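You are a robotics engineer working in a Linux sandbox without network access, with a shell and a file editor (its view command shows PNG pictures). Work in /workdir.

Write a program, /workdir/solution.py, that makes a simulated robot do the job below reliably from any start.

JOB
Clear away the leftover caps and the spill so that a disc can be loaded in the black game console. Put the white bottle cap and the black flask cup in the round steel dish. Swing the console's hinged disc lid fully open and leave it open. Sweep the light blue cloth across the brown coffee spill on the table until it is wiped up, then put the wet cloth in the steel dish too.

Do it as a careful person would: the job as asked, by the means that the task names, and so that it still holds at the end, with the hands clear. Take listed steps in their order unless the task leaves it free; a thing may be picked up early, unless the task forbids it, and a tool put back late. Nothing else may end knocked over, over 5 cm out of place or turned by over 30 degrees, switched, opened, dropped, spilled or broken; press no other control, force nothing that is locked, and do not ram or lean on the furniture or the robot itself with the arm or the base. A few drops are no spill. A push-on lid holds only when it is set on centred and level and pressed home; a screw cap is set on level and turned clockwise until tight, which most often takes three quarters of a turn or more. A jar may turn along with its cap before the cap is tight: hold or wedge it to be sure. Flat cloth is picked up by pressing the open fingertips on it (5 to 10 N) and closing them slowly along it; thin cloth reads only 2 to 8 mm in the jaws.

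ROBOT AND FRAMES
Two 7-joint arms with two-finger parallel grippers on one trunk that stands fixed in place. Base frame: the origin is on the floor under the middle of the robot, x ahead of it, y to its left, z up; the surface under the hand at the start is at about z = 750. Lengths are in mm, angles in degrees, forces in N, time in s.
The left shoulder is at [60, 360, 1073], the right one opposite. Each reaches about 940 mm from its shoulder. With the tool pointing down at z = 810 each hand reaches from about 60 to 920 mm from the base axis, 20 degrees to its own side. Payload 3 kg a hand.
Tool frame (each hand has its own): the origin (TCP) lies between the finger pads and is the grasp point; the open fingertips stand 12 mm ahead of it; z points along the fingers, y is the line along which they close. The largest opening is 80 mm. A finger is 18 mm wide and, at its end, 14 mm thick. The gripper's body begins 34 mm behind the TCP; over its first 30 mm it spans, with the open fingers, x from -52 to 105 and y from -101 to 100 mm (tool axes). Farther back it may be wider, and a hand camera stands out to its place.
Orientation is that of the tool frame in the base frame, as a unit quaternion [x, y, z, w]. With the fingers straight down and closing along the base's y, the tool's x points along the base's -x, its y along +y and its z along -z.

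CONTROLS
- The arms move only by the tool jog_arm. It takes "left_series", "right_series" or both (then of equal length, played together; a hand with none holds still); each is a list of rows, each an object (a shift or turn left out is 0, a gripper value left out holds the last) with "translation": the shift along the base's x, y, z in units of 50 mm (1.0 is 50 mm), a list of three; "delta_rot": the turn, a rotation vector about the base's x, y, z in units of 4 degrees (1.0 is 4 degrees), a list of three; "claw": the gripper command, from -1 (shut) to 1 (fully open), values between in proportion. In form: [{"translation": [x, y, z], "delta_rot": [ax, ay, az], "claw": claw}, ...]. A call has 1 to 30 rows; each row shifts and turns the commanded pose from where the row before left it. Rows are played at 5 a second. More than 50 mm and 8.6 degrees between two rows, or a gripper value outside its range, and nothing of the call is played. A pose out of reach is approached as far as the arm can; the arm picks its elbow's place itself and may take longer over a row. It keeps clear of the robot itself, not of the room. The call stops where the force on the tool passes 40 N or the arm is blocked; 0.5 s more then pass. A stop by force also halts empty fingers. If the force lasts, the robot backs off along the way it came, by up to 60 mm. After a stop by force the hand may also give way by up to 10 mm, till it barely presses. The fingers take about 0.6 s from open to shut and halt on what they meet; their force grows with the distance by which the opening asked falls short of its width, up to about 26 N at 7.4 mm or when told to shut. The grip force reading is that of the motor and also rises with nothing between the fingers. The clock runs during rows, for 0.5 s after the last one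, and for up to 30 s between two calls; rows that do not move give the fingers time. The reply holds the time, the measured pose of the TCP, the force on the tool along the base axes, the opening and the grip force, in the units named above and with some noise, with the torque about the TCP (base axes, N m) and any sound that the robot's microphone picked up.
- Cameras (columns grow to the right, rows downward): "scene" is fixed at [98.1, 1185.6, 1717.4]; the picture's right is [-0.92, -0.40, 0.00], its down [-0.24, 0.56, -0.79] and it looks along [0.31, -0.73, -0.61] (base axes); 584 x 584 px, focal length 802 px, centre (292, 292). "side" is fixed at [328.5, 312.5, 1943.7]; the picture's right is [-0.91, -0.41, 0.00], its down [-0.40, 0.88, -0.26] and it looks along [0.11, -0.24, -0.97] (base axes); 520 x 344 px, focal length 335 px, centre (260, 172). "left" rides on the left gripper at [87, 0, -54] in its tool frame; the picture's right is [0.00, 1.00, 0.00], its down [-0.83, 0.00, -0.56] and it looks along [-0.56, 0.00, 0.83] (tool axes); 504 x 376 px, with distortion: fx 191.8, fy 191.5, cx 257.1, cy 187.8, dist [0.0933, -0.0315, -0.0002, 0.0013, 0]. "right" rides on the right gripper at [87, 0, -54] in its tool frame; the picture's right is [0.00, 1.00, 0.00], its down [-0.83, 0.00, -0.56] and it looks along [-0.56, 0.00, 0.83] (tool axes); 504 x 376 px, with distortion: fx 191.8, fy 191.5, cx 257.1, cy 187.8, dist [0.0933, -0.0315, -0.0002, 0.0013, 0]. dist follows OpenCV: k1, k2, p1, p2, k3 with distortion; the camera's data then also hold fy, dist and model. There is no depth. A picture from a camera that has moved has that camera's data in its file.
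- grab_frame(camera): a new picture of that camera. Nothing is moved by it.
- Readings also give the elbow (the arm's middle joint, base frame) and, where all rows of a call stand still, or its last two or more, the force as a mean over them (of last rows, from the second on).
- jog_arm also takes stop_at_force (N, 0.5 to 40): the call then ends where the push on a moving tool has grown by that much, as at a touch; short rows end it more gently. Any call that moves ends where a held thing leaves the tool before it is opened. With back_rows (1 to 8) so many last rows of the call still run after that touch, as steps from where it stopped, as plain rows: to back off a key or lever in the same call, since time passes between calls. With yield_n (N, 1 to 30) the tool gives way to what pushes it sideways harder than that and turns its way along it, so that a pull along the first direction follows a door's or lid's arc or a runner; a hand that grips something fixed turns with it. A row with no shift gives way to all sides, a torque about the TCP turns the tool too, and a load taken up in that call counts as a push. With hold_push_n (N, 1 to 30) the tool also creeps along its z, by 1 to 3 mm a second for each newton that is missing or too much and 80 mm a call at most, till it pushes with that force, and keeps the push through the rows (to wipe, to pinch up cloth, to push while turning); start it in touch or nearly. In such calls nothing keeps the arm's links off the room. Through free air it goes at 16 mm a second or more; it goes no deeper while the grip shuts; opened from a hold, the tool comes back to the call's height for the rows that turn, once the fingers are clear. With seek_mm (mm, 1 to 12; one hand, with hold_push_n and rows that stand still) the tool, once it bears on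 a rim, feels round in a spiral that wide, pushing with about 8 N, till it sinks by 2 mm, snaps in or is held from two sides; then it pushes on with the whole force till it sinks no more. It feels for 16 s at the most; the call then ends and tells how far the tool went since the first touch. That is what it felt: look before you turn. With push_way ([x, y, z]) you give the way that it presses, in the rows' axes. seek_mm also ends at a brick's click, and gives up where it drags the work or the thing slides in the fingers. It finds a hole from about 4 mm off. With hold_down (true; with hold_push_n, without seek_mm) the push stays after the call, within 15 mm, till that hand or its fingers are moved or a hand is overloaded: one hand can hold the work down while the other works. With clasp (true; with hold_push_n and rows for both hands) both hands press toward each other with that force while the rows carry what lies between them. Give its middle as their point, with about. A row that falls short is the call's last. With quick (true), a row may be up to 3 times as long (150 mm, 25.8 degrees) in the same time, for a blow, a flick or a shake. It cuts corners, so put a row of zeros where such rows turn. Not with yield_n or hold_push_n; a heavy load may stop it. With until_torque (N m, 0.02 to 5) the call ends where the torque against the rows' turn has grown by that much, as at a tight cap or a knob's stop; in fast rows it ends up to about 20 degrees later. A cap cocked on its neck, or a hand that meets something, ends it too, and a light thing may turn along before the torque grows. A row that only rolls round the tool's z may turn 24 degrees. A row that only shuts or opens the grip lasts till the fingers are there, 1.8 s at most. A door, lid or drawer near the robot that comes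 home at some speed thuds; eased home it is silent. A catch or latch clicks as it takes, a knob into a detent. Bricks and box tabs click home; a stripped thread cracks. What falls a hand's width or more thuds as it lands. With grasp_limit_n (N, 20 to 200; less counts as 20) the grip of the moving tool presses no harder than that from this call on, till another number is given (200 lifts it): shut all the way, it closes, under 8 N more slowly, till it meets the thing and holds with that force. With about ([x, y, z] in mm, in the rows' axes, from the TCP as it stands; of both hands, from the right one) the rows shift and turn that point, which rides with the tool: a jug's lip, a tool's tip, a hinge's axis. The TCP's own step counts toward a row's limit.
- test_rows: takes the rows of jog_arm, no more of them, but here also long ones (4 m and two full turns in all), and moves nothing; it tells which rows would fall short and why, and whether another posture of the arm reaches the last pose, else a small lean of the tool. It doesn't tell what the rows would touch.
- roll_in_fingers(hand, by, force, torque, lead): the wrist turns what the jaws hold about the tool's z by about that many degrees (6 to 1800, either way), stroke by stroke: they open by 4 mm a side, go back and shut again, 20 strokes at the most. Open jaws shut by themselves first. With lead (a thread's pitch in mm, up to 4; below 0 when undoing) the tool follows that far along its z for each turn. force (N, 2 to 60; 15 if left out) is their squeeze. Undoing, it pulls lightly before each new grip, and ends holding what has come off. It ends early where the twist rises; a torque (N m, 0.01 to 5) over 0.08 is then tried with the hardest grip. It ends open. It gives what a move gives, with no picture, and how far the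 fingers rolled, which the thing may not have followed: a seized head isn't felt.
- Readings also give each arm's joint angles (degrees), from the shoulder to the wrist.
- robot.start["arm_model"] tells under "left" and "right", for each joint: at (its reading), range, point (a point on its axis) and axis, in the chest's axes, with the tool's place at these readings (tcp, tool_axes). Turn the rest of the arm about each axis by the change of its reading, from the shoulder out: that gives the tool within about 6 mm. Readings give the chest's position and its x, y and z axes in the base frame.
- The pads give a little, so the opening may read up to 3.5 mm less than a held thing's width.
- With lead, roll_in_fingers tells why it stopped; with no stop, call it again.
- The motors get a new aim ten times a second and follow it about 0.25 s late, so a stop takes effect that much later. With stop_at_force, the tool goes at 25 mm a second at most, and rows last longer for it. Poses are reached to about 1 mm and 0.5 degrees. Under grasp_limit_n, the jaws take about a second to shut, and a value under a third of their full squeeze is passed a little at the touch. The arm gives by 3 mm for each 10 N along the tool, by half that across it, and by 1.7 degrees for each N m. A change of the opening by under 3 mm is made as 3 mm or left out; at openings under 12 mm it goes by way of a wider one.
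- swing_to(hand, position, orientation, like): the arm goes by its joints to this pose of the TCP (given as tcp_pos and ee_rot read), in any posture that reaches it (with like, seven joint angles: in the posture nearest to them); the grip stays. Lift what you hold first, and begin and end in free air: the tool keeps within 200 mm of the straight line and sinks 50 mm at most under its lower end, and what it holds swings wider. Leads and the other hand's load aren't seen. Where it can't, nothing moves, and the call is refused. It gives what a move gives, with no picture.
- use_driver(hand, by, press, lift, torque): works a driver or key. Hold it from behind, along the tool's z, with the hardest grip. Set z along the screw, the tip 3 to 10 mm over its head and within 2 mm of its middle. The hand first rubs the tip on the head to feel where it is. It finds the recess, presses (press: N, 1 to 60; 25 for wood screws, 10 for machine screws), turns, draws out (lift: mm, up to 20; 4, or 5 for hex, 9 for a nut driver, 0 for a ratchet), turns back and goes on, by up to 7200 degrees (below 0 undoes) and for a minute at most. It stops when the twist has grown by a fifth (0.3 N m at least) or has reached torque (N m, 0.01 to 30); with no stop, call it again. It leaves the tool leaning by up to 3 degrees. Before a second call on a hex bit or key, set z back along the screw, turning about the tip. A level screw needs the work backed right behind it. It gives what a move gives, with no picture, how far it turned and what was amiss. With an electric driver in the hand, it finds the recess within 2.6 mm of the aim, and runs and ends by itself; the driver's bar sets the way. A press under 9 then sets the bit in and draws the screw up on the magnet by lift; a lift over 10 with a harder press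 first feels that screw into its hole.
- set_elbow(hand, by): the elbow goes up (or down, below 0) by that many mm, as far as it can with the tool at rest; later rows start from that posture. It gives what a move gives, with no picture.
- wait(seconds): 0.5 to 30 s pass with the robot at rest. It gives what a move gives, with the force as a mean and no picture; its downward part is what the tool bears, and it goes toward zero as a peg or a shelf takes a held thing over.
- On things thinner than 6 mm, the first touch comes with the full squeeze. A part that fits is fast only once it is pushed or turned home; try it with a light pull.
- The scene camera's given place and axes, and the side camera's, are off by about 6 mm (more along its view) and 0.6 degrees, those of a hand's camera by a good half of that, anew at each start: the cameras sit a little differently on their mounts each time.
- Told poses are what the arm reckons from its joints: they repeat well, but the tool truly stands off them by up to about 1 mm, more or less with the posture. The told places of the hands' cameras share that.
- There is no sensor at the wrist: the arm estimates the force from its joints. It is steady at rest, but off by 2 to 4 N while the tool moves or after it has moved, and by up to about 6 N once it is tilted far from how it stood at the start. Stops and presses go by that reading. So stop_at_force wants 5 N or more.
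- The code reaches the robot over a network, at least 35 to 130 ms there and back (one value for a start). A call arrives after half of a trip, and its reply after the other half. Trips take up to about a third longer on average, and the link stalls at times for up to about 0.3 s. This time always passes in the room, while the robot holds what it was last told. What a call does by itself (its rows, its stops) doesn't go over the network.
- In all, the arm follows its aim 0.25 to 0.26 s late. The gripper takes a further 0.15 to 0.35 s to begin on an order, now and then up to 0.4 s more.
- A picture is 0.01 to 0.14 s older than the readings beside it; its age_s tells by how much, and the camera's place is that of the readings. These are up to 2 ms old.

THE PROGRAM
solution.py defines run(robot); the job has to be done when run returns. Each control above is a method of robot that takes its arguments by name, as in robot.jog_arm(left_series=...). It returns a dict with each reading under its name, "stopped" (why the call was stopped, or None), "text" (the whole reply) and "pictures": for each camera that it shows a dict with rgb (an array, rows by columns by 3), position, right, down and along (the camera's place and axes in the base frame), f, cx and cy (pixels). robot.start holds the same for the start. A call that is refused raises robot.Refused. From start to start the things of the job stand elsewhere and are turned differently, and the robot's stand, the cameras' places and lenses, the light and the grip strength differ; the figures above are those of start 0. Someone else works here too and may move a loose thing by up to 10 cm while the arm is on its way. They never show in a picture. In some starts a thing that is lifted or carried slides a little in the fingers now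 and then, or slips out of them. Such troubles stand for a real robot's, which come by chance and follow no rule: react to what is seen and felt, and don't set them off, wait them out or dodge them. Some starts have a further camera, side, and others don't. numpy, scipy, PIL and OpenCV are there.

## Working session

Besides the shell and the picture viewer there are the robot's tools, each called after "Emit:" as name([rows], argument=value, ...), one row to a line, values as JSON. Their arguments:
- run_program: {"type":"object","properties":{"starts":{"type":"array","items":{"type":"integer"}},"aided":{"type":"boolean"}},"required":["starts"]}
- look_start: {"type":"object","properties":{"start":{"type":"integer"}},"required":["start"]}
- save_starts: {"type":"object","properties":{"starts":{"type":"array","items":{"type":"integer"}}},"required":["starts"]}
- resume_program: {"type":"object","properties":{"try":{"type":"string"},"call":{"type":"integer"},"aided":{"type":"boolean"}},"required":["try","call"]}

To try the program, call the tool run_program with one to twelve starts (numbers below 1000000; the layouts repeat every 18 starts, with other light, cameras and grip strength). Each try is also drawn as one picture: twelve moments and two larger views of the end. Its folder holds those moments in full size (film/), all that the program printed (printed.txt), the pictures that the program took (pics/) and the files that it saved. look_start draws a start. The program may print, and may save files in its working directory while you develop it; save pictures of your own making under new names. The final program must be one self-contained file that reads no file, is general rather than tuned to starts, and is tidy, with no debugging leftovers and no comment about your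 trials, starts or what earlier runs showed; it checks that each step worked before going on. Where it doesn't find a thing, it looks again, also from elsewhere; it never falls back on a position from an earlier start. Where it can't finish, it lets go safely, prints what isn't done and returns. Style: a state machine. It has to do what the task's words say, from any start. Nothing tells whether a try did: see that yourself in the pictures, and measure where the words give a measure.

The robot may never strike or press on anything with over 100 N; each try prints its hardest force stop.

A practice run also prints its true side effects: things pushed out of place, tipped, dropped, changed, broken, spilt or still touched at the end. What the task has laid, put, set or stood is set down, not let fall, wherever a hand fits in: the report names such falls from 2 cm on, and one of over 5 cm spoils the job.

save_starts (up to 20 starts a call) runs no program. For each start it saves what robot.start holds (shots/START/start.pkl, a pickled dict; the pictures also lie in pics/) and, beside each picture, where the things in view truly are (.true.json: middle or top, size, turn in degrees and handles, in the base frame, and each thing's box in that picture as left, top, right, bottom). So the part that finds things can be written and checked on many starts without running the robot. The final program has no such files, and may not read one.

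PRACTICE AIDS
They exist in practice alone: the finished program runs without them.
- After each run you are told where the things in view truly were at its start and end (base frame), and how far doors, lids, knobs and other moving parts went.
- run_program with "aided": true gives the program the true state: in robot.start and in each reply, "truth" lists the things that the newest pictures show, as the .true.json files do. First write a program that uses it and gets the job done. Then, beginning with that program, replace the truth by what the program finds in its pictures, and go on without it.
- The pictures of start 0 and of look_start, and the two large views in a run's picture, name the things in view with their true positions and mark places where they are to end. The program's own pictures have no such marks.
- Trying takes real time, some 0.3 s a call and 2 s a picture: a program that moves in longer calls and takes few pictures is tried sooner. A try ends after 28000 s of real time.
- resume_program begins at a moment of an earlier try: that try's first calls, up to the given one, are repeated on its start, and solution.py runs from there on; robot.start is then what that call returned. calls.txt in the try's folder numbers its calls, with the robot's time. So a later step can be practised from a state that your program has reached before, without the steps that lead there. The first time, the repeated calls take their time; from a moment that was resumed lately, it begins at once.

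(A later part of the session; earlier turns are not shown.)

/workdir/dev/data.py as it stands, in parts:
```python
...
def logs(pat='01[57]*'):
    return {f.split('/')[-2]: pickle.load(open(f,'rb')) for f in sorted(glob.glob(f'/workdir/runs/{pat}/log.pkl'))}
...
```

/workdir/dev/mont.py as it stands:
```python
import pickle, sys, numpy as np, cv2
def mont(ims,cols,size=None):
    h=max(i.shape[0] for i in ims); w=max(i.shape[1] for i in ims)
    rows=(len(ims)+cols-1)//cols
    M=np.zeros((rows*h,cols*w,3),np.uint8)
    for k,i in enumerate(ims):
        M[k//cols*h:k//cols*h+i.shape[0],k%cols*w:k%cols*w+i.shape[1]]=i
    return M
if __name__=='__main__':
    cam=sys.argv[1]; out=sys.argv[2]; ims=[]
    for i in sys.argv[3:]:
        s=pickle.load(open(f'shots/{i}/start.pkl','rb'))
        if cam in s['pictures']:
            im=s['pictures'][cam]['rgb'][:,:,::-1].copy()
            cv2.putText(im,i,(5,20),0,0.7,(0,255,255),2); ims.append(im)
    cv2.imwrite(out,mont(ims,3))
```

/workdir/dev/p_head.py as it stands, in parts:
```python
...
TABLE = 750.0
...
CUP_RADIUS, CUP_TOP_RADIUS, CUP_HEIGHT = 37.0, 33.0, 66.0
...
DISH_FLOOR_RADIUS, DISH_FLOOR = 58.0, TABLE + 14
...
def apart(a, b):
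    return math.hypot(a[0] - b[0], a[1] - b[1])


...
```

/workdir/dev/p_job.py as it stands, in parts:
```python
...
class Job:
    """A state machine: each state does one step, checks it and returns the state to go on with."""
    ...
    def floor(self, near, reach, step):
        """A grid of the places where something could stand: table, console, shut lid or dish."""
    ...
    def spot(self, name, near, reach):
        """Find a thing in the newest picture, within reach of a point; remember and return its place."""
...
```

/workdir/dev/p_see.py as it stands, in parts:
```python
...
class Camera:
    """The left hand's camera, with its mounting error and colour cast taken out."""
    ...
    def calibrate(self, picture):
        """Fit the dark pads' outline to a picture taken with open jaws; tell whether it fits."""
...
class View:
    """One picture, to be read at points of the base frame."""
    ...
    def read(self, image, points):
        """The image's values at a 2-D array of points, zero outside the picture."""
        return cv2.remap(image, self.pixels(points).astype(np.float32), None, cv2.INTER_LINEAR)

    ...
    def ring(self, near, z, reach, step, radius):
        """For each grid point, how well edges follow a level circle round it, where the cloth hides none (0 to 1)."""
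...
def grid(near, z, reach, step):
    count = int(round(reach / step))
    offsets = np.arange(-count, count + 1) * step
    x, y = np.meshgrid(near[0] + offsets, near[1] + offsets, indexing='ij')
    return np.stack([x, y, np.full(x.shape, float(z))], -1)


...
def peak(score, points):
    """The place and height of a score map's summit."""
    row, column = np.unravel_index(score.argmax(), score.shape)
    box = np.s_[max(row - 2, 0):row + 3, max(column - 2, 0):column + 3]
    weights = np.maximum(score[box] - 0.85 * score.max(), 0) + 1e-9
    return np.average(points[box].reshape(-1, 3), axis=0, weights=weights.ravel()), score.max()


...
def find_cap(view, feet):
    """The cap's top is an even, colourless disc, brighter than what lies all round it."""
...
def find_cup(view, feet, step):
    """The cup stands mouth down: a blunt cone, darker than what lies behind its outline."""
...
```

```bash
cd /workdir && cat dev/p_arm.py dev/p_dbg.py dev/build.sh dev/exp.sh dev/p_exp.py
```

```text
# ---------------------------------------------------------------------------------------------
# Moving


class Trouble(Exception):
    """A step did not go as planned."""


class Arm:
    """One arm, moved along paths of (position, orientation) poses."""

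    def __init__(self, robot, side):
        self.robot, self.side = robot, side
        self.note(robot.start)
        self.opening = self.gap

    def note(self, reply):
        self.pos = np.array(reply[self.side + '_tcp_pos'], float)
        self.rot = Rotation.from_quat(reply[self.side + '_ee_rot'])
        self.gap = reply[self.side + '_finger_gap']

    @property
    def holding(self):
        return self.opening == 0 and self.gap > 1.5

    def rows(self, path, step, turn=8.0):
        rows, pos, rot = [], self.pos, self.rot
        for next_pos, next_rot in path:
            shift, spin = next_pos - pos, (next_rot * rot.inv()).as_rotvec(degrees=True)
            count = max(1, math.ceil(np.linalg.norm(shift) / step), math.ceil(np.linalg.norm(spin) / turn))
            rows += [{'translation': (shift / count / 50).tolist(), 'delta_rot': (spin / count / 4).tolist()}] * count
            pos, rot = next_pos, next_rot
        return rows

    def play(self, rows, **options):
        """Play rows; tell whether an awaited touch ended them."""
        for first in range(0, len(rows), 30):
            reply = self.robot.jog_arm(**{self.side + '_series': rows[first:first + 30]}, **options)
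            self.note(reply)
            if reply['stopped']:
                if 'stop_at_force' in options and 'force' in reply['stopped']:
                    return True
                raise Trouble(reply['stopped'])
        return False

    def follow(self, path, step=40.0, opening=None, **options):
        """Follow a path to its end or to an awaited touch; tell whether there was a touch."""
        rows = self.rows(path, step)
        if opening is not None:
            self.opening = opening
            rows[0] = dict(rows[0], claw=opening / 40 - 1)
        touched = self.play(rows, **options)
        if not touched and np.linalg.norm(self.pos - path[-1][0]) > 15:
            raise Trouble(f'the {self.side} hand did not get to {np.round(path[-1][0]).tolist()}')
        return touched

    def move(self, pos, rot=None, **options):
        return self.follow([(pos, self.rot if rot is None else rot)], **options)

    def rise(self, height, step=25.0):
        self.move(self.pos + height * UP, step=step)

    def travel(self, pos, rot, opening=80):
        """Take the hand over everything that stands on the table; empty jaws open on the way."""
        height = max(CRUISE, pos[2])
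        path = [(at(self.pos, CRUISE), self.rot)] if self.pos[2] < CRUISE - 10 else []
        if apart(self.pos, pos) < 60 and self.pos[2] > LID_TOP + CUP_HEIGHT + 20:
            height, path = pos[2], []
        self.follow(path + [(at(pos, height), rot), (pos, rot)], opening=None if self.holding else opening)

    def reaches(self, path):
        reply = self.robot.test_rows(**{self.side + '_series': self.rows(path, 400, 90)})
        return 'fall short' not in reply['text']

    def grip(self, opening):
        self.opening = opening
        self.play([{'claw': opening / 40 - 1}])

    def touch_down(self, lowest, expected):
        """Sink gently until the hand bears on something; an early touch has to be felt twice."""
        for _ in range(4):
            before = self.pos[2]
            if not self.move(at(self.pos, lowest), step=3, stop_at_force=5.5):
                return False
            if self.pos[2] < expected + 3 or before - self.pos[2] < 2:
                break
        return True

    def pinch(self):
        """Press the open fingertips on cloth and close them slowly along it."""
        claws = np.linspace(self.opening / 40 - 1, -1, int(self.opening / 5) + 1)[1:]
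        self.opening = 0
        self.play([{}] * 4 + [{'claw': claw} for claw in claws.tolist()] + [{}] * 3, hold_push_n=7)


def hand_outline(opening):
    """Points on the fingers and the underside of the gripper and its camera, in the tool's axes."""
    jaw = opening / 2
    fingers = [(x, side * y, z) for x in (-9, 9) for side in (-1, 1)
               for y, z in ((jaw, 12), (jaw + 14, 12), (jaw, -12), (jaw + 24, -12))]
    body = itertools.product((-20, 0, 20), np.linspace(-101, 101, 15), [-34])
    boxes = itertools.product((-57, -45, -33, 72, 90, 108), np.linspace(-40, 40, 5), [-46])
    return np.array(fingers + list(body) + list(boxes), float)


def room_beside_cup(cup, pos, rot, opening):
    points = pos + rot.apply(hand_outline(opening)) - cup
    return np.maximum(np.hypot(points[:, 0], points[:, 1]) - CUP_RADIUS, points[:, 2] - CUP_HEIGHT).min()




# ---- development logging
import pickle, sys
def run(robot):
    job = Job(robot); log = []
    pic0, spot0 = job.picture, job.spot
    def picture():
        p = pic0(); f = sys._getframe(1); names = []
        while f and f.f_code.co_name != 'run': names.append(f.f_code.co_name); f = f.f_back
        log.append(dict(tag='/'.join(n for n in names[::-1] if n not in ('look', 'wrapped')), pic=p, gap=job.arm.gap, pos=job.arm.pos, quat=job.arm.rot.as_quat(), found={}, places=dict(job.places)))
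        return p
    def spot(name, near, reach):
        p = spot0(name, near, reach); log[-1]['found'][name] = p
        if (p is None and log[-1]['tag'] not in ('wipe', 'prepare')) or (p is not None and reach < 300 and apart(p, near) > 12 and name in ('dish', 'console')): print('  ', len(log) - 1, log[-1]['tag'], name, None if p is None else p.round().tolist())
        return p
    job.picture, job.spot = picture, spot
    trail = []
    for n in 'take_cap put_cap take_cup put_cup check_lid lift_lid push_lid take_cloth wipe take_corner put_cloth tuck_cloth fold_cloth'.split():
        def wrap(f):
            def wrapped():
                if f.__name__ != 'check_cloth': trail.append(f.__name__)
                return f()
            wrapped.__name__ = f.__name__; return wrapped
        setattr(job, n, wrap(getattr(job, n)))
    job.todo = {k: getattr(job, v.__name__) for k, v in job.todo.items()}
    try: job.run()
    finally:
        pickle.dump(log, open('log.pkl', 'wb'))
        print(len(trail), ' '.join(trail).replace('take_cap put_cap take_cup put_cup', 'CAPS').replace('check_lid lift_lid push_lid check_lid', 'LID').replace('take_cloth wipe take_corner put_cloth', 'CLOTH').replace('_cloth', ''), 'lid', round(job.lid, 1), 'pics', len(log))
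#!/bin/sh
cd /workdir; cat dev/p_head.py dev/p_see.py dev/p_arm.py dev/p_job.py > solution.py
[ "$1" = final ] || cat dev/p_dbg.py >> solution.py
python3 -m py_compile solution.py; python3 -m pyflakes solution.py 2>/dev/null; wc -l solution.py
#!/bin/sh
cd /workdir; cat dev/p_head.py dev/p_see.py dev/p_arm.py dev/p_job.py dev/p_exp.py $1 > solution.py; python3 -m py_compile solution.py

# ---- experiment harness
import pickle, glob, json, os
from PIL import Image
CORNER = 40
def restore(robot, only=''):
    job = Job(robot); best = None
    for f in sorted(glob.glob('/workdir/runs/*/log.pkl')):
        if f.split('/')[-2] < '018' or only not in f: continue
        l = pickle.load(open(f, 'rb'))
        if not l or l[0]['tag'] != 'prepare': continue
        for i, e in enumerate(l):
            d = np.linalg.norm(e['pos'] - job.arm.pos)
            if best is None or d < best[0]: best = (d, f, l, i)
    d, f, l, i = best; print('restored', f.split('/')[-2], i, l[i]['tag'], round(d, 2))
    job.camera.calibrate(l[0]['pic']); job.places = dict(l[i]['places'])
    e = [e for e in l[:i + 1] if e['found'].get('console') is not None][-1]
    job.console = find_console(View(e['pic'], job.camera, e['gap']), e['found']['console'], 140, 0.6)
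    job.free_side = bearing(job.places['dish'] - SHOULDER)
    if job.arm.gap < 78: job.arm.opening = 0
    job.name = f.split('/')[-2][-3:]
    return job
def snap(job, name, cam='scene'):
    p = job.robot.grab_frame(camera=cam)['pictures'][cam]
    pickle.dump(dict(pic=p, pos=job.arm.pos, quat=job.arm.rot.as_quat(), places=job.places), open(f'{name}.pkl', 'wb'))
def top(job, name):
    d = job.sight('dish'); v = job.view
    im = v.read(v.rgb, grid(d, DISH_RIM, 130, 0.7))[::-1, ::-1]
    im = np.ascontiguousarray(np.clip(im * (170 / np.percentile(im, 90)), 0, 255).astype(np.uint8))
    cv2.circle(im, (im.shape[1] // 2,) * 2, 107, (255, 255, 0), 1)
    pts = np.vstack([b.points for b in v.blobs(BLUE, DISH_RIM, d, 150, 2)]) - d; r = np.linalg.norm(pts[:, :2], axis=1)
    text = '%s %s in %d out %d max %d' % (job.name, name, 4 * (r < 78).sum(), 4 * (r >= 78).sum(), r.max()); print(text)
    cv2.putText(im, text, (4, 14), 0, 0.5, (255, 255, 0), 1); Image.fromarray(im).save(f'top_{name}.png')
```

```bash
cd /workdir && cat dev/p_job.py
```

```text
# ---------------------------------------------------------------------------------------------
# The job

LOOKOUTS = [((430, 220, 1130), -25, 0), ((430, 0, 1070), -25, 0), ((620, 200, 1070), -10, 0),
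            ((460, 480, 1100), -25, 0), ((440, -90, 1060), -15, -45)]
HANG = {'cap': 16, 'cup': 52, 'cloth': 190}    # how far a carried thing hangs below the hand
TRIES = 12


class Job:
    """A state machine: each state does one step, checks it and returns the state to go on with."""

    def __init__(self, robot):
        self.robot, self.arm, self.camera = robot, Arm(robot, 'left'), Camera()
        self.view = self.console = self.cloth = None
        self.places = {}                # where each thing was last seen
        self.load = None                # what the hand carries
        self.grasp_tilt = 0.0
        self.lid = 0.0                  # the lid's angle
        self.free_side = 0.0            # heading from the cup in the dish to the room left beside it
        self.overhang = 0.0             # heading from the dish to where the cloth hangs over its rim
        self.tidyings = 0
        self.todo = {'park the right hand and look round': self.prepare,
                     'put the bottle cap in the dish': self.take_cap,
                     'put the flask cup in the dish': self.take_cup,
                     'open the disc lid': self.check_lid,
                     'wipe up the spill': self.take_cloth,
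                     'put the cloth in the dish': self.check_cloth}

    def run(self):
        visits, state = Counter(), self.prepare
        while state and visits[state] < TRIES:
            visits[state] += 1
            try:
                state = state()
            except (Trouble, self.robot.Refused) as trouble:
                print(f'{state.__name__}: {trouble}')
                self.let_go()
                state = self.current_step()
        self.let_go()
        self.withdraw()
        print('Not done: ' + '; '.join(self.todo) if self.todo else 'All done.')

    def current_step(self):
        return next(iter(self.todo.values()), None)

    def next_step(self):
        del self.todo[next(iter(self.todo))]
        return self.current_step()

    def let_go(self):
        """Set down whatever is held, and come up with open jaws."""
        arm = self.arm
        with contextlib.suppress(Trouble, self.robot.Refused):
            if self.load:
                self.places[self.load], self.load = self.floor(arm.pos, 0, 1)[0, 0], None
                arm.grip(0)
                if arm.holding:
                    arm.move(at(arm.pos, TABLE + 14), step=5, stop_at_force=7)
        with contextlib.suppress(Trouble, self.robot.Refused):
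            arm.grip(min(80, arm.gap + 20))
            if arm.pos[2] < CRUISE - 10:
                arm.move(at(arm.pos, CRUISE), step=20, stop_at_force=15)

    def release(self, opening):
        """Open the jaws on a thing that has been set down, and remember where it is."""
        self.places[self.load], self.load = self.floor(self.arm.pos, 0, 1)[0, 0], None
        self.arm.grip(opening)

    def withdraw(self):
        with contextlib.suppress(Trouble, self.robot.Refused):
            self.go_to_lookout(LOOKOUTS[0])

    # Looking

    def picture(self):
        return self.robot.grab_frame(camera='left')['pictures']['left']

    def look(self):
        self.view = View(self.picture(), self.camera, self.arm.gap)

    def go_to_lookout(self, lookout):
        self.arm.travel(np.array(lookout[0], float), aim(*lookout[1:]))

    def floor(self, near, reach, step):
        """A grid of the places where something could stand: table, console, shut lid or dish."""
        points = grid(near, TABLE, reach, step)
        if self.console:
            points[self.console.covers(points), 2] = CONSOLE_TOP
            points[self.console.covers(points, LID_OUTLINE), 2] = LID_TOP
        if 'dish' in self.places:
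            inside = np.linalg.norm((points - self.places['dish'])[..., :2], axis=2) < DISH_FLOOR_RADIUS
            points[inside, 2] = DISH_FLOOR
        return points

    def spot(self, name, near, reach):
        """Find a thing in the newest picture, within reach of a point; remember and return its place."""
        view, place, coarse = self.view, None, 3.0 if reach > 40 else 1.5
        if name == 'console':
            console = find_console(view, near, reach, max(0.6, reach / 220))
            if console:
                self.console, place = console, console.tab
        elif name == 'dish':
            rough, _ = find_dish(view, near, reach, coarse)
            moved, unmoved = find_dish(view, rough, 9, 1.5), find_dish(view, near, 9, 1.5)
            fine, score = moved if moved[1] > unmoved[1] + 0.06 or apart(rough, near) < 12 else unmoved
            place = fine if score > (0.5 if reach > 200 else 0.3 if self.load else 0.42) else None
        elif name == 'cap':
            rough, _ = find_cap(view, self.floor(near, reach, coarse))
            fine, score = find_cap(view, self.floor(rough, 6, 0.75))
            place = fine if score > 0.62 else None
        elif name == 'cup':
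            rough, _ = find_cup(view, self.floor(near, reach, coarse + 1), coarse + 1)
            fine, score = find_cup(view, self.floor(rough, 7, 0.7), 2.0)
            place = fine if score > 0.48 else None
        elif name == 'cloth':
            self.cloth = find_cloth(view, near, reach + 100, 2.5)
            place = self.cloth and self.cloth.centre
        elif name == 'spill':
            spill = find_spill(view, near, reach, 1.5, 30 if reach < 150 else 300)
            place = spill and spill.centre
        if place is not None:
            self.places[name] = place
        return place

    def station(self, name):
        """The pose from which a thing is well seen: from above, or aslant where it is far off."""
        place = self.places[name]
        if name == 'console':
            return self.console.point(26, 0, CRUISE - 10), aim(0, self.console.heading)
        if place[2] > DISH_RIM:
            return at(place - 80 * unit(0), CRUISE + 20), aim(-5)
        heading, far = bearing(place - SHOULDER), np.clip((apart(place, SHOULDER) - 640) / 120, 0, 1)
        if self.load == 'cloth':
            beside = place + (30 - 70 * far) * unit(heading) + 150 * unit(heading + 90)
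            return at(beside, DISH_RIM + 60 + HANG['cloth']), aim(-6 + 12 * far, heading)
        above = at(place + (45 - 80 * far) * unit(heading), CRUISE - 10)
        return above, aim(-24 * (1 - far), heading if name == 'dish' else 0)

    def search(self, name):
        last_seen = self.places.get(name, LOOKOUTS[1][0])
        for lookout in sorted(LOOKOUTS, key=lambda lookout: apart(lookout[0], last_seen)):
            self.go_to_lookout(lookout)
            self.look()
            if self.spot(name, self.arm.pos + 70 * unit(0), 360) is not None:
                return
        raise Trouble(f'the {name} is nowhere to be seen')

    def sight(self, name, slack=30):
        """Look at a thing from close by; follow it if it has been moved, search if it is gone."""
        place = self.places.get(name)
        for _ in range(4):
            if place is None:
                self.search(name)
            expected = self.places[name]
            self.arm.travel(*self.station(name))
            self.look()
            place = self.spot(name, expected, 140)
            if place is not None and apart(place, expected) < slack:
                return place
        raise Trouble(f'the {name} is not where it seemed to be')

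    def still_there(self, name, slack):
        """A last look before a grasp."""
        expected = self.places[name]
        self.look()
        place = self.spot(name, expected, 20)
        return place is not None and apart(place, expected) < slack

    # Getting ready

    def prepare(self):
        right = Arm(self.robot, 'right')
        right.follow([(at(right.pos, 1050), right.rot), (np.array([330.0, -560.0, 1040.0]), aim(0, -35))])
        for lookout in LOOKOUTS:
            self.go_to_lookout(lookout)
            picture = self.picture()
            if self.camera.calibrate(picture):
                break
        self.view = View(picture, self.camera, self.arm.gap)
        for name in ('console', 'dish', 'cloth', 'spill'):
            self.spot(name, self.arm.pos + 70 * unit(0), 400)
        self.sight('dish')
        self.sight('console')
        self.places['cap'] = self.places['cup'] = self.console.point(TAB_TO_HINGE / 2, 0, LID_TOP)
        return self.next_step()

    # The cap and the cup

    def take_cap(self):
        arm = self.arm
        cap = self.sight('cap', slack=90)
        cup = self.spot('cup', cap, 160)
        grasp, heading = cap + 16 * UP, 0 if cap[2] > DISH_RIM else bearing(cap - SHOULDER) / 2

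        def merit(choice):
            room = 6 if cup is None else min(6, room_beside_cup(cup, grasp, aim(*choice), 52))
            return room - 0.05 * abs(choice[0] - 12) - 0.01 * abs(choice[1] - heading)

        choices = sorted(itertools.product((0, 12, 20, 28), range(-75, 76, 15)), key=merit, reverse=True)
        tilt, heading = next((c for c in choices[:12] if arm.reaches([(grasp, aim(*c))])), choices[0])
        rot = aim(tilt, heading)
        back = rot.apply(-UP)
        arm.travel(grasp + 75 * back, rot, opening=52)
        if not self.still_there('cap', 10):
            return self.take_cap
        grasp = self.places['cap'] + 16 * UP
        arm.move(grasp + 30 * back, step=20, stop_at_force=12)
        arm.move(grasp, step=5, stop_at_force=8)
        if np.linalg.norm(arm.pos - grasp) > 6:
            raise Trouble('the fingers met something above the cap')
        arm.grip(0)
        if not 13 < arm.gap < 35:
            raise Trouble('the cap is not in the fingers')
        self.load, self.grasp_tilt = 'cap', tilt
        in_the_way = cup is not None and cup[0] < grasp[0] + 30
        arm.move(arm.pos + (90 if in_the_way else 35) * back, step=20)
        return self.put_cap

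    def carry_to_dish(self, height):
        """Bring the held thing low and level over the dish, and see that the dish is still there."""
        arm, dish = self.arm, self.places['dish']
        heading = bearing(dish - SHOULDER)
        if apart(arm.pos, dish) > 200:
            level = max(arm.pos[2], DISH_RIM + 25 + HANG[self.load])
            arm.follow([(at(arm.pos, level), arm.rot),
                        (at(dish + [50, 140, 0], level), aim(self.grasp_tilt, heading / 2))], step=30)
        arm.follow([(at(arm.pos, max(arm.pos[2], height)), arm.rot),
                    (at(dish + 40 * unit(heading), height), aim(0, heading))], step=30)
        if not self.still_there('dish', 15):
            self.sight('dish')
        if not arm.holding:
            raise Trouble('the fingers are empty')
        return self.places['dish']

    def set_in_dish(self, spot, rot, expected):
        """Lower the held thing until it stands on the dish's floor; tell whether it does."""
        arm = self.arm
        arm.follow([(at(spot, DISH_RIM + HANG[self.load] + 25), rot)], step=25)
        if not arm.move(at(spot, expected + 12), step=10, stop_at_force=9):
            arm.touch_down(expected - 7, expected)
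        if arm.pos[2] > expected + 18:
            arm.rise(40)
            return False
        return True

    def put_cap(self):
        arm = self.arm
        dish = self.carry_to_dish(DISH_RIM + 70)
        heading = bearing(dish - SHOULDER) + 62
        if not self.set_in_dish(dish + 42 * unit(heading), aim(max(0, self.grasp_tilt - 12), heading), DISH_FLOOR + 19):
            return self.put_cap
        self.release(arm.gap + 11)
        arm.rise(70)
        dish = self.sight('dish')
        cap = self.spot('cap', dish, 70)
        if cap is None or not 30 < apart(cap, dish) < DISH_RADIUS - 15:
            return self.take_cap
        return self.next_step()

    def take_cup(self):
        arm = self.arm
        cup = self.sight('cup', slack=90)
        heading = -5 if cup[2] > DISH_RIM else bearing(cup - SHOULDER) / 2
        ahead, lift = unit(heading), 46 * UP
        tilt = next((t for t in (15, 22, 30) if arm.reaches([(cup + lift, aim(t, heading))])), 30)
        arm.travel(cup + lift - 60 * ahead + 40 * UP, aim(30, heading))
        if not self.still_there('cup', 10):
            return self.take_cup
        grasp = self.places['cup'] + lift
        arm.move(grasp - 58 * ahead, aim(tilt, heading), step=20)
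        if arm.move(grasp, step=10, stop_at_force=12):
            raise Trouble('the fingers met something before the cup')
        arm.grip(0)
        if not 62 < arm.gap < 78:
            raise Trouble('the cup is not in the fingers')
        self.load, self.grasp_tilt = 'cup', tilt
        arm.move(arm.pos + 25 * UP - 10 * ahead, step=15)
        return self.put_cup

    def put_cup(self):
        arm, before = self.arm, self.places['dish']
        dish = self.carry_to_dish(DISH_RIM + 85)
        heading, cap = bearing(dish - SHOULDER), self.places['cap'] + dish - before
        self.places['cap'] = cap
        self.free_side = max(heading + np.arange(-90, 91, 5), key=lambda side: min(
            apart(dish - 26 * unit(side), cap), CUP_RADIUS + CAP_RADIUS + 5) - 0.01 * abs(side - heading))
        if not self.set_in_dish(dish - 26 * unit(self.free_side), aim(self.grasp_tilt, heading), DISH_FLOOR + 47):
            return self.put_cup
        self.release(80)
        arm.rise(60, step=15)
        dish = self.sight('dish')
        if not self.cup_in(dish):
            return self.take_cup
        return self.next_step()

    def cup_in(self, dish):
        """The cup's top shows dark where it was set."""
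        view = self.view
        top = view.read(view.grey, grid(dish - 26 * unit(self.free_side), DISH_FLOOR + CUP_HEIGHT, 16, 2))
        table = view.read(view.grey, grid(dish, TABLE, 130, 5))
        return np.median(top) < 0.7 * np.percentile(table, 70)

    # The lid

    def check_lid(self):
        console = self.console
        self.arm.travel(console.point(20, 0, LID_TOP + 270), aim(10, console.heading))
        self.look()
        angle = lid_angle(self.view, console)
        if angle is None or angle < 6:
            self.sight('console')
            self.lid = 0.0
            return self.lift_lid
        if angle > 92 and self.lid > 95:
            return self.next_step()
        self.lid = angle
        return self.lift_lid if angle < 55 else self.push_lid

    def lift_lid(self):
        """Pinch the tab by its ends and take it round the hinge, far enough to get under the lid."""
        arm, console = self.arm, self.console
        hold = np.array([-2.0, 0.0, 6.0])

        def pose(angle):
            rot = aim(max(0, angle - 25) / 2, console.heading)
            return console.on_lid(angle, TAB_TO_HINGE + 5, 4) - rot.apply(hold), rot

        pos, rot = pose(self.lid)
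        arm.travel(pos + 40 * UP, rot, opening=72)
        if self.lid == 0:
            arm.move(pos + 8 * UP, step=15, stop_at_force=12)
            if not arm.touch_down(pos[2] - 8, pos[2] - 1) or arm.pos[2] > pos[2] + 3:
                raise Trouble('the fingertips did not land beside the tab')
            arm.rise(1.5)
            hold = arm.rot.inv().apply(console.on_lid(0, TAB_TO_HINGE + 5, 4) - arm.pos)
        else:
            arm.move(pos, step=5, stop_at_force=8)
        arm.grip(0)
        if not 44 < arm.gap < 56:
            raise Trouble('the tab is not in the fingers')
        angles = [a for a in (1, 2, 3, 4, 6, *range(8, 66, 3)) if a > self.lid]
        with contextlib.suppress(Trouble):
            arm.follow([pose(angle) for angle in angles])
        lifted = arm.gap > 44 and np.linalg.norm(arm.pos - pose(angles[-1])[0]) < 12
        arm.grip(72)
        arm.move(arm.pos - 50 * unit(console.heading) + 20 * UP)
        self.lid = angles[-1]
        return self.push_lid if lifted else self.check_lid

    def push_lid(self):
        """Push the lid's underside with the shut fingertips until it rests on its stop."""
        arm, console = self.arm, self.console
        rot, tip = aim(50, console.heading), np.array([-9.0, 0.0, 12.0])

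        def pose(angle, gap=0.0):
            return console.on_lid(angle, 138, -3 - gap) - rot.apply(tip), rot

        start = min(self.lid, 90)
        arm.follow([(pose(start, 50)[0] + 30 * UP, rot), pose(start, 12)], opening=0)
        arm.follow([pose(angle) for angle in np.arange(start, 93.1, 3)])
        for _ in range(3):
            touched = arm.follow([pose(a) for a in np.arange(max(self.lid, 93), 108, 0.7)], stop_at_force=6)
            reach = arm.pos + arm.rot.apply(tip) - console.on_lid(0, 0)
            self.lid = math.degrees(math.atan2(reach[2], -reach @ unit(console.heading)))
            if not touched or self.lid > 98:
                break
        arm.move(arm.pos - 70 * unit(console.heading))
        return self.check_lid

    # The spill and the cloth

    def aim_past_cup(self, pos, headings, opening):
        """An orientation within the arm's reach that keeps the hand off the cup in the dish."""
        cup = at(self.places['dish'] - 26 * unit(self.free_side), DISH_FLOOR)
        choices = [aim(tilt, heading) for heading in headings for tilt in (0, -10, -20, 15)]
        for rot in choices:
            if room_beside_cup(cup, pos, rot, opening) > 4 and self.arm.reaches([(at(pos, CRUISE), rot), (pos, rot)]):
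                return rot
        raise Trouble('there is no room for the hand at the cloth')

    def pinch_cloth(self, point, heading, opening):
        arm = self.arm
        rot = self.aim_past_cup(at(point, CLOTH_TOP + 12), (heading, heading + 180), opening)
        arm.travel(at(point, CLOTH_TOP + 110), rot, opening=opening)
        if not arm.move(at(point, CLOTH_TOP + 20), step=10, stop_at_force=9):
            arm.touch_down(CLOTH_TOP, CLOTH_TOP + 12)
        if arm.pos[2] > DISH_RIM:
            raise Trouble('the hand met something above the cloth')
        arm.pinch()
        if not 1.5 < arm.gap < 30:
            raise Trouble('the cloth is not in the fingers')
        self.load = 'cloth'

    def take_cloth(self):
        self.sight('spill')
        centre = self.sight('cloth')
        outward = unit(bearing(centre - SHOULDER))
        self.pinch_cloth(centre + np.clip(285 - apart(centre, SHOULDER), 0, 60) * outward, 0, 80)
        return self.wipe

    def wipe(self):
        """Press the cloth on the table and draw it to and fro across the spill, then off to the side."""
        arm, spill = self.arm, self.places['spill']
        middle = at(spill - 15 * unit(0), arm.pos[2])
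        along = unit(bearing(middle - arm.pos))
        stops = [middle + distance * along for distance in (25, -40, 25, -205)]
        arm.follow([(stop, arm.rot) for stop in stops], step=12, hold_push_n=6)
        self.release(80)
        arm.rise(40)
        arm.travel(*self.station('spill'))
        self.look()
        if self.spot('spill', spill, 100) is not None:
            return self.take_cloth
        cloth = self.spot('cloth', self.places['cloth'], 140)
        if cloth is not None and np.linalg.norm(self.cloth.points - spill, axis=1).min() < 30:
            return self.take_cloth
        return self.next_step()

    def take_corner(self):
        """Held near a corner, the cloth hangs slim enough to go in beside the cup."""
        centre, dish = self.sight('cloth'), self.places['dish']
        spokes = self.cloth.points - centre
        from_dish = np.linalg.norm((self.cloth.points - dish)[:, :2], axis=1)
        merit = np.linalg.norm(spokes, axis=1) + spokes @ unit(40) + 3 * np.minimum(from_dish, DISH_RADIUS + 85)
        corner = spokes[np.argmax(merit)]
        self.pinch_cloth(centre + corner - 38 * unit(bearing(corner)), bearing(corner), 50)
        self.arm.move(at(self.arm.pos, DISH_RIM + 60 + HANG['cloth']), step=20)
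        return self.put_cloth

    def put_cloth(self):
        """Lower the cloth into the crescent beside the cup, its corners in line along the crescent."""
        arm = self.arm
        dish = self.sight('dish')
        if not arm.holding:
            raise Trouble('the fingers are empty')
        out, along, rot = unit(self.free_side), unit(self.free_side + 90), aim(0, self.free_side + 55)
        path = [(at(dish + outward * out + sideways * along, DISH_RIM + height), rot) for outward, sideways, height
                in ((68, 22, 250), (68, 22, 175), (35, 2, 148), (35, 8, 100), (36, 14, 16))]
        arm.follow(path[:1], step=20)
        arm.follow(path[1:], step=6, stop_at_force=9)
        if arm.pos[2] > DISH_RIM + 45:
            arm.move(at(arm.pos, path[0][0][2]), step=20)
            return self.put_cloth
        self.release(30)
        arm.rise(110, step=15)
        self.tidyings = 0
        return self.check_cloth

    def check_cloth(self):
        dish = self.sight('dish')
        patches = [blob.points for blob in self.view.blobs(BLUE, DISH_RIM, dish, 200, 2)
                   if apart(blob.centre, dish) < DISH_RADIUS + 70]
        if sum(map(len, patches)) < 500:
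            return self.take_corner
        spokes = np.vstack(patches) - at(dish, DISH_RIM)
        distances = np.linalg.norm(spokes, axis=1)
        over = distances > DISH_RADIUS + 4
        print('cloth in/out', 4 * np.sum(~over), 4 * np.sum(over), distances.max().round())
        if over.mean() > 0.6:
            self.places['cloth'] = at(dish + spokes.mean(0), CLOTH_TOP)
            return self.take_corner
        self.tidyings += 1
        if over.mean() < min(0.04 + 0.03 * self.tidyings, 0.25):    # a stiff fold may stay over the rim
            return self.next_step()
        self.overhang = bearing(spokes[np.argmax(distances)] + 2 * spokes[over].mean(0))
        return self.fold_cloth if over.mean() > 0.35 or self.tidyings % 3 == 0 else self.tuck_cloth

    def tuck_cloth(self):
        """Pressed down just inside the rim, a fold that stands out over it is drawn in."""
        arm, dish = self.arm, self.places['dish']
        heading = self.free_side + np.clip(bearing(unit(self.overhang - self.free_side)), -70, 70)
        path = [at(dish + outward * unit(heading), z)
                for outward, z in ((60, DISH_RIM + 80), (58, DISH_RIM + 27), (42, DISH_FLOOR + 20))]
        rot = self.aim_past_cup(path[-1], ((heading + self.free_side) / 2, heading, self.free_side), 0)
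        arm.travel(path[0], rot, opening=0)
        arm.follow([(pos, rot) for pos in path[1:]], step=5, stop_at_force=8)
        arm.rise(80, step=15)
        return self.check_cloth

    def fold_cloth(self):
        """Take a flap that lies out of the dish, lift it over the rim and lay it inside."""
        arm, dish, out = self.arm, self.places['dish'], unit(self.overhang)
        self.pinch_cloth(dish + (DISH_RADIUS + 18) * out, self.overhang, 80)
        path = [at(arm.pos, DISH_RIM + 30), at(dish + 70 * out, DISH_RIM + 75), at(dish + 30 * out, DISH_RIM + 75)]
        arm.follow([(pos, arm.rot) for pos in path], step=10)
        arm.move(at(dish + 40 * out, DISH_RIM + 2), step=6, stop_at_force=9)
        self.release(30)
        arm.rise(90, step=15)
        return self.check_cloth


def run(robot):
    Job(robot).run()
```

```bash
cd /workdir && ls runs/040_start117 runs/040_start119; cat runs/040_start117/printed.txt; cat runs/040_start119/printed.txt; sed -n 12,32p runs/040_start117/calls.txt | cut -c1-260
```

```text
runs/040_start117:
calls.txt
film
film.png
log.pkl
pics
printed.txt
solution.py

runs/040_start119:
calls.txt
film
film.png
log.pkl
pics
printed.txt
solution.py
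put_cap: stopped in row 7 (left hand): the held thing left the tool; the commanded pose is now the measured one
   5 take_cap/sight cup None
take_cap: the fingers met something above the cap
   7 take_cap/sight cup None
take_cap: the fingers met something above the cap
   9 take_cap/sight cup None
   11 take_cap/sight cup None
   13 take_cap/sight cup None
   15 take_cap/sight cup None
   17 take_cap/sight cup None
   19 take_cap/sight cup None
   21 take_cap/sight cup None
   23 take_cap/sight cup None
   25 take_cap/sight cup None
Not done: put the bottle cap in the dish; put the flask cup in the dish; open the disc lid; wipe up the spill; put the cloth in the dish
13 take_cap put_cap take_cap take_cap take_cap take_cap take_cap take_cap take_cap take_cap take_cap take_cap take_cap lid 0.0 pics 27
put_cap: stopped in row 7 (left hand): the held thing left the tool; the commanded pose is now the measured one
   5 take_cap/sight cap None
   7 take_cap/sight cup None
cloth in/out 12268 72 82.0
All done.
14 take_cap put_cap CAPS LID CLOTH lid 98.0 pics 25
12 16.8 s grab_frame
13 19.2 s jog_arm
14 21.0 s jog_arm
15 22.7 s jog_arm
16 23.7 s jog_arm
17 27.1 s jog_arm
18 29.2 s jog_arm
19 30.0 s jog_arm
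20 31.2 s jog_arm
21 35.9 s jog_arm
22 38.3 s jog_arm
23 38.3 s grab_frame
24 38.6 s test_rows
25 41.2 s jog_arm
26 41.3 s grab_frame
27 43.7 s jog_arm
28 45.7 s jog_arm
29 46.7 s jog_arm
30 54.4 s jog_arm
31 56.4 s jog_arm
32 56.5 s grab_frame
```

```bash
cd /workdir && cat dev/data.py | head -50; cat dev/t1.py | head -40; ls runs | tail -30
```

```text
import pickle, glob, sys, numpy as np, cv2
sys.path.insert(0,'/workdir/dev')
from mont import mont
def logs(pat='01[57]*'):
    return {f.split('/')[-2]: pickle.load(open(f,'rb')) for f in sorted(glob.glob(f'/workdir/runs/{pat}/log.pkl'))}
def tagged(tag,pat='01[57]*'):
    return [(k,e) for k,l in logs(pat).items() for e in l if e['tag']==tag]
def sheet(items,cols,k=1,out='/workdir/view/a.png'):
    ims=[]
    for name,im in items:
        im=cv2.resize(np.ascontiguousarray(im[:,:,::-1]),None,fx=k,fy=k,interpolation=cv2.INTER_CUBIC if k>1 else cv2.INTER_AREA)
        cv2.putText(im,name,(4,14),0,0.45,(0,255,255),1); ims.append(im)
    cv2.imwrite(out,mont(ims,cols))
if __name__=='__main__':
    sheet([(k[4:]+' '+t,e['pic']['rgb']) for t in sys.argv[3:] for k,e in tagged(t)],int(sys.argv[1]),float(sys.argv[2]))
import sys,time; sys.path.insert(0,'/workdir/dev')
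from data import *
exec(open('/workdir/dev/p_head.py').read()+open('/workdir/dev/p_see.py').read())
np.set_printoptions(precision=1,suppress=True,linewidth=200)
def cams():
    for k,l in logs().items():
        E={e['tag']:e for e in l}; cam=Camera(); ok=cam.calibrate(E['survey']['pic']); yield k,E,cam,ok
def V(E,t,cam): return View(E[t]['pic'],cam,E[t]['gap'])
def tr(E,t,n): return np.array(E[t]['truth'][n]['centre'],float)
def con(E): return Console(np.array(E['survey']['truth']['disc lid']['handles'][0])+[4.,0,2],0)
def floors(E,near,reach,step,dish=None):
    p=grid(near,TABLE,reach,step); c=con(E); p[c.covers(p),2]=CONSOLE_TOP; p[c.covers(p,LID_OUTLINE),2]=LID_TOP
    D=tr(E,'survey','steel parts dish'); p[np.hypot(p[...,0]-D[0],p[...,1]-D[1])<62,2]=DISH_FLOOR
    return p
021_start102
022_start108
023_start105
024_start102
025_start108
026_start105
027_start102
028_start108
029_start105
030_start102
031_start108
032_start105
033_start105
034_start102
035_start102
036_start102
037_start102
038_start105
039_start110
039_start111
039_start112
039_start113
039_start114
039_start115
040_start116
040_start117
040_start118
040_start119
040_start120
040_start130
```

```bash
cd /workdir && cat > dev/t9.py <<'E'
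import sys,types; sys.path.insert(0,'/workdir/dev')
from data import *
exec(''.join(open(f'/workdir/dev/p_{n}.py').read() for n in ('head','see','arm','job')))
np.set_printoptions(precision=1,suppress=True,linewidth=200)
def mk(l,i):
    job=Job.__new__(Job); job.camera=Camera(); job.camera.calibrate(l[0]['pic']); job.console=None; job.load=None
    e=l[i]; job.places=dict(e['places']); job.view=View(e['pic'],job.camera,e['gap']); return job
if __name__=='__main__':
  for k,l in {**logs('01[89]*'),**logs('039*'),**logs('040*')}.items():
    if not l or l[0]['tag']!='prepare': continue
    for i,e in enumerate(l):
        if e['tag'] in('put_cap/sight','put_cup/sight') and e['gap']>75 or (k[:3]=='040' and k[-3:] in('117','119') and i in(5,7) ):
            job=mk(l,i); d=job.spot('dish',job.places['dish'],60)
            if d is None: print(k,i,'nodish'); continue
            v=job.view
            if 'cup' in e['tag']:
                r,s0=find_cup(v,grid(d,DISH_FLOOR,32,2.5),2.5); f,s=find_cup(v,grid(r,DISH_FLOOR,7,.7),2)
                pts=grid(d,0,33,1.5); g,s2=peak(v.ring(d,DISH_FLOOR+CUP_HEIGHT,33,1.5,31),pts)
                print(k,i,'cup',(f-d)[:2],round(s,2),'ring',(g-d)[:2],round(s2,2),'r',round(apart(f,d)),round(apart(g,d)))
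            else:
                r,s0=find_cap(v,job.floor(d,70,1.5)); f,s=find_cap(v,job.floor(r,6,.75))
                print(k,i,'cap',(f-d)[:2],round(s,2),round(apart(f,d)))
E
python3 dev/t9.py | sort -k3,3 -s
```

```text
018_start100 6 cap [40.8  6.5] 0.79 41
018_start101 6 cap [40.5  2.5] 0.88 41
019_start102 6 cap [40.4  5.5] 0.78 41
019_start103 6 cap [41.5 -3.1] 0.89 42
019_start104 6 cap [39.5  3. ] 0.75 40
019_start105 6 cap [37.6 11.4] 0.76 39
019_start106 8 cap [38.5 -1. ] 0.87 38
019_start107 6 cap [41.7  6.3] 0.83 42
019_start108 6 cap [41.6 -1.6] 0.91 42
019_start109 6 cap [43.7  3.4] 0.87 44
039_start110 6 cap [39.7  1.7] 0.82 40
039_start111 6 cap [42.1  7.9] 0.78 43
039_start112 7 cap [41.8 -4.7] 0.9 42
039_start113 6 cap [41.   4.9] 0.79 41
039_start114 6 cap [39.7  6.8] 0.74 40
039_start115 6 cap [41.8  5.6] 0.79 42
040_start116 6 cap [37.1 -3.8] 0.89 37
040_start117 5 cap [ 19.9 -35.3] 0.9 41
040_start117 7 cap [ 19.7 -41. ] 0.93 45
040_start118 6 cap [40.3  2.8] 0.8 40
040_start119 5 cap [38.3 -9.9] 0.6 40
040_start119 7 cap [36.4 -8.6] 0.75 37
040_start119 10 cap [38.1  3.4] 0.86 38
040_start120 6 cap [42.   1.7] 0.82 42
040_start130 7 cap [39.1 -7.7] 0.9 40
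018_start100 10 cup [-14.9  12.6] 0.48 ring [-14.7  16.2] 0.68 r 20 22
018_start101 10 cup [-16.4  14.3] 0.48 ring [-16.6  18.2] 0.64 r 22 25
019_start102 10 cup [-15.2  12.3] 0.47 ring [-15.3  16.5] 0.66 r 20 22
019_start103 10 cup [-12.8  16.1] 0.48 ring [-12.6  20.1] 0.64 r 21 24
019_start104 10 cup [-14.   12.6] 0.48 ring [-13.7  16.3] 0.73 r 19 21
019_start105 10 cup [-14.3  11.6] 0.39 ring [-18.7  11.8] 0.69 r 18 22
019_start106 12 cup [-13.4  14. ] 0.47 ring [-15.  17.] 0.63 r 19 23
019_start107 10 cup [-16.2  11.4] 0.52 ring [-17.   15.8] 0.65 r 20 23
019_start108 10 cup [-10.1  17.1] 0.47 ring [-11.2  24.4] 0.62 r 20 27
019_start109 16 cup [-14.4  14. ] 0.46 ring [-13.3  18. ] 0.66 r 20 22
039_start110 10 cup [-12.7  13.8] 0.51 ring [-13.1  20.3] 0.64 r 19 24
039_start111 10 cup [16.8 28.2] 0.35 ring [-14.3  15.5] 0.77 r 33 21
039_start112 11 cup [-9.1 17.1] 0.51 ring [-8.5 24.3] 0.6 r 19 26
039_start113 10 cup [-15.9  10.6] 0.43 ring [-16.3  17.1] 0.67 r 19 24
039_start114 10 cup [-17.9   9.3] 0.4 ring [-18.9  17.1] 0.63 r 20 25
039_start115 10 cup [-14.5  13.1] 0.44 ring [-15.   16.6] 0.69 r 20 22
040_start116 10 cup [-13.  13.] 0.54 ring [-13.8  15.7] 0.64 r 18 21
040_start118 10 cup [-16.2  10.4] 0.4 ring [-16.2  14.8] 0.66 r 19 22
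040_start119 14 cup [-17.5   8.7] 0.49 ring [-18.3  12.6] 0.66 r 20 22
040_start120 10 cup [-14.3  13. ] 0.49 ring [-13.6  16.3] 0.65 r 19 21
040_start130 11 cup [-8.2 18.1] 0.5 ring [-9.3 20.2] 0.58 r 20 22
```

```bash
cd /workdir && cat > dev/t10.py <<'E'
exec(open('/workdir/dev/t9.py').read().split("if __name__")[0])
a=[];b=[];c=[]
for k,l in {**logs('01[89]*'),**logs('039*'),**logs('040*')}.items():
    if not l or l[0]['tag']!='prepare': continue
    for i,e in enumerate(l):
        if e['tag'] in('prepare/sight','put_cap/sight','put_cup/sight') and e['found'].get('dish') is not None and e['gap']>75:
            job=mk(l,i); d=e['found']['dish']; v=job.view
            g,s2=peak(v.ring(d,DISH_FLOOR+CUP_HEIGHT,33,1.5,31),grid(d,0,33,1.5))
            dark=np.median(v.read(v.grey,grid(g,DISH_FLOOR+CUP_HEIGHT,16,2)))/np.percentile(v.read(v.grey,grid(d,TABLE,130,5)),70)
            (c if 'cup' in e['tag'] else b).append((round(s2,2),round(dark,2)))
            if e['tag']=='prepare/sight':
                r,s0=find_cap(v,job.floor(d,70,1.5)); f,s=find_cap(v,job.floor(r,6,.75)); a.append(round(s,2))
f=lambda x:str(np.array(sorted(x)).round(2).tolist())
print('empty dish cap score',f(a)); print('no cup',f(b)); print('cup',f(c))
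E
python3 dev/t10.py
```

```text
empty dish cap score [0.2199999988079071, 0.23000000417232513, 0.23999999463558197, 0.25999999046325684, 0.25999999046325684, 0.27000001072883606, 0.2800000011920929, 0.28999999165534973, 0.30000001192092896, 0.3100000023841858, 0.3199999928474426, 0.3199999928474426, 0.33000001311302185, 0.3799999952316284, 0.3799999952316284, 0.3799999952316284, 0.38999998569488525, 0.38999998569488525, 0.4000000059604645, 0.41999998688697815, 0.4300000071525574, 0.44999998807907104]
no cup [[0.3700000047683716, 0.8799999952316284], [0.3799999952316284, 0.9599999785423279], [0.3799999952316284, 0.9800000190734863], [0.38999998569488525, 0.8700000047683716], [0.4000000059604645, 0.6800000071525574], [0.4000000059604645, 1.0099999904632568], [0.4099999964237213, 0.7099999785423279], [0.4099999964237213, 0.8999999761581421], [0.4099999964237213, 1.0199999809265137], [0.4099999964237213, 1.0299999713897705], [0.41999998688697815, 0.7400000095367432], [0.41999998688697815, 0.8199999928474426], [0.41999998688697815, 0.9599999785423279], [0.41999998688697815, 0.9700000286102295], [0.4300000071525574, 0.8100000023841858], [0.4300000071525574, 0.8600000143051147], [0.4300000071525574, 0.9200000166893005], [0.4399999976158142, 0.6899999976158142], [0.4399999976158142, 0.7200000286102295], [0.4399999976158142, 0.8399999737739563], [0.4399999976158142, 0.8399999737739563], [0.4399999976158142, 0.8500000238418579], [0.4399999976158142, 0.8999999761581421], [0.44999998807907104, 0.8100000023841858], [0.44999998807907104, 0.8100000023841858], [0.44999998807907104, 0.8500000238418579], [0.44999998807907104, 0.9100000262260437], [0.44999998807907104, 0.9599999785423279], [0.46000000834465027, 0.8500000238418579], [0.4699999988079071, 0.7300000190734863], [0.4699999988079071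, 0.7699999809265137], [0.4699999988079071, 0.7900000214576721], [0.4699999988079071, 0.9100000262260437], [0.4699999988079071, 1.0], [0.47999998927116394, 0.7799999713897705], [0.47999998927116394, 0.9599999785423279], [0.47999998927116394, 1.0199999809265137], [0.47999998927116394, 1.0299999713897705], [0.5099999904632568, 0.8100000023841858], [0.5199999809265137, 1.1200000047683716], [0.5299999713897705, 0.8100000023841858], [0.5400000214576721, 1.1100000143051147], [0.550000011920929, 1.1100000143051147]]
cup [[0.5799999833106995, 0.27000001072883606], [0.6000000238418579, 0.27000001072883606], [0.6200000047683716, 0.28999999165534973], [0.6299999952316284, 0.2800000011920929], [0.6299999952316284, 0.30000001192092896], [0.6399999856948853, 0.30000001192092896], [0.6399999856948853, 0.30000001192092896], [0.6399999856948853, 0.30000001192092896], [0.6399999856948853, 0.30000001192092896], [0.6499999761581421, 0.28999999165534973], [0.6499999761581421, 0.3100000023841858], [0.6600000262260437, 0.30000001192092896], [0.6600000262260437, 0.30000001192092896], [0.6600000262260437, 0.30000001192092896], [0.6600000262260437, 0.30000001192092896], [0.6700000166893005, 0.3100000023841858], [0.6800000071525574, 0.30000001192092896], [0.6899999976158142, 0.30000001192092896], [0.6899999976158142, 0.3199999928474426], [0.7300000190734863, 0.33000001311302185], [0.7699999809265137, 0.3700000047683716]]
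```

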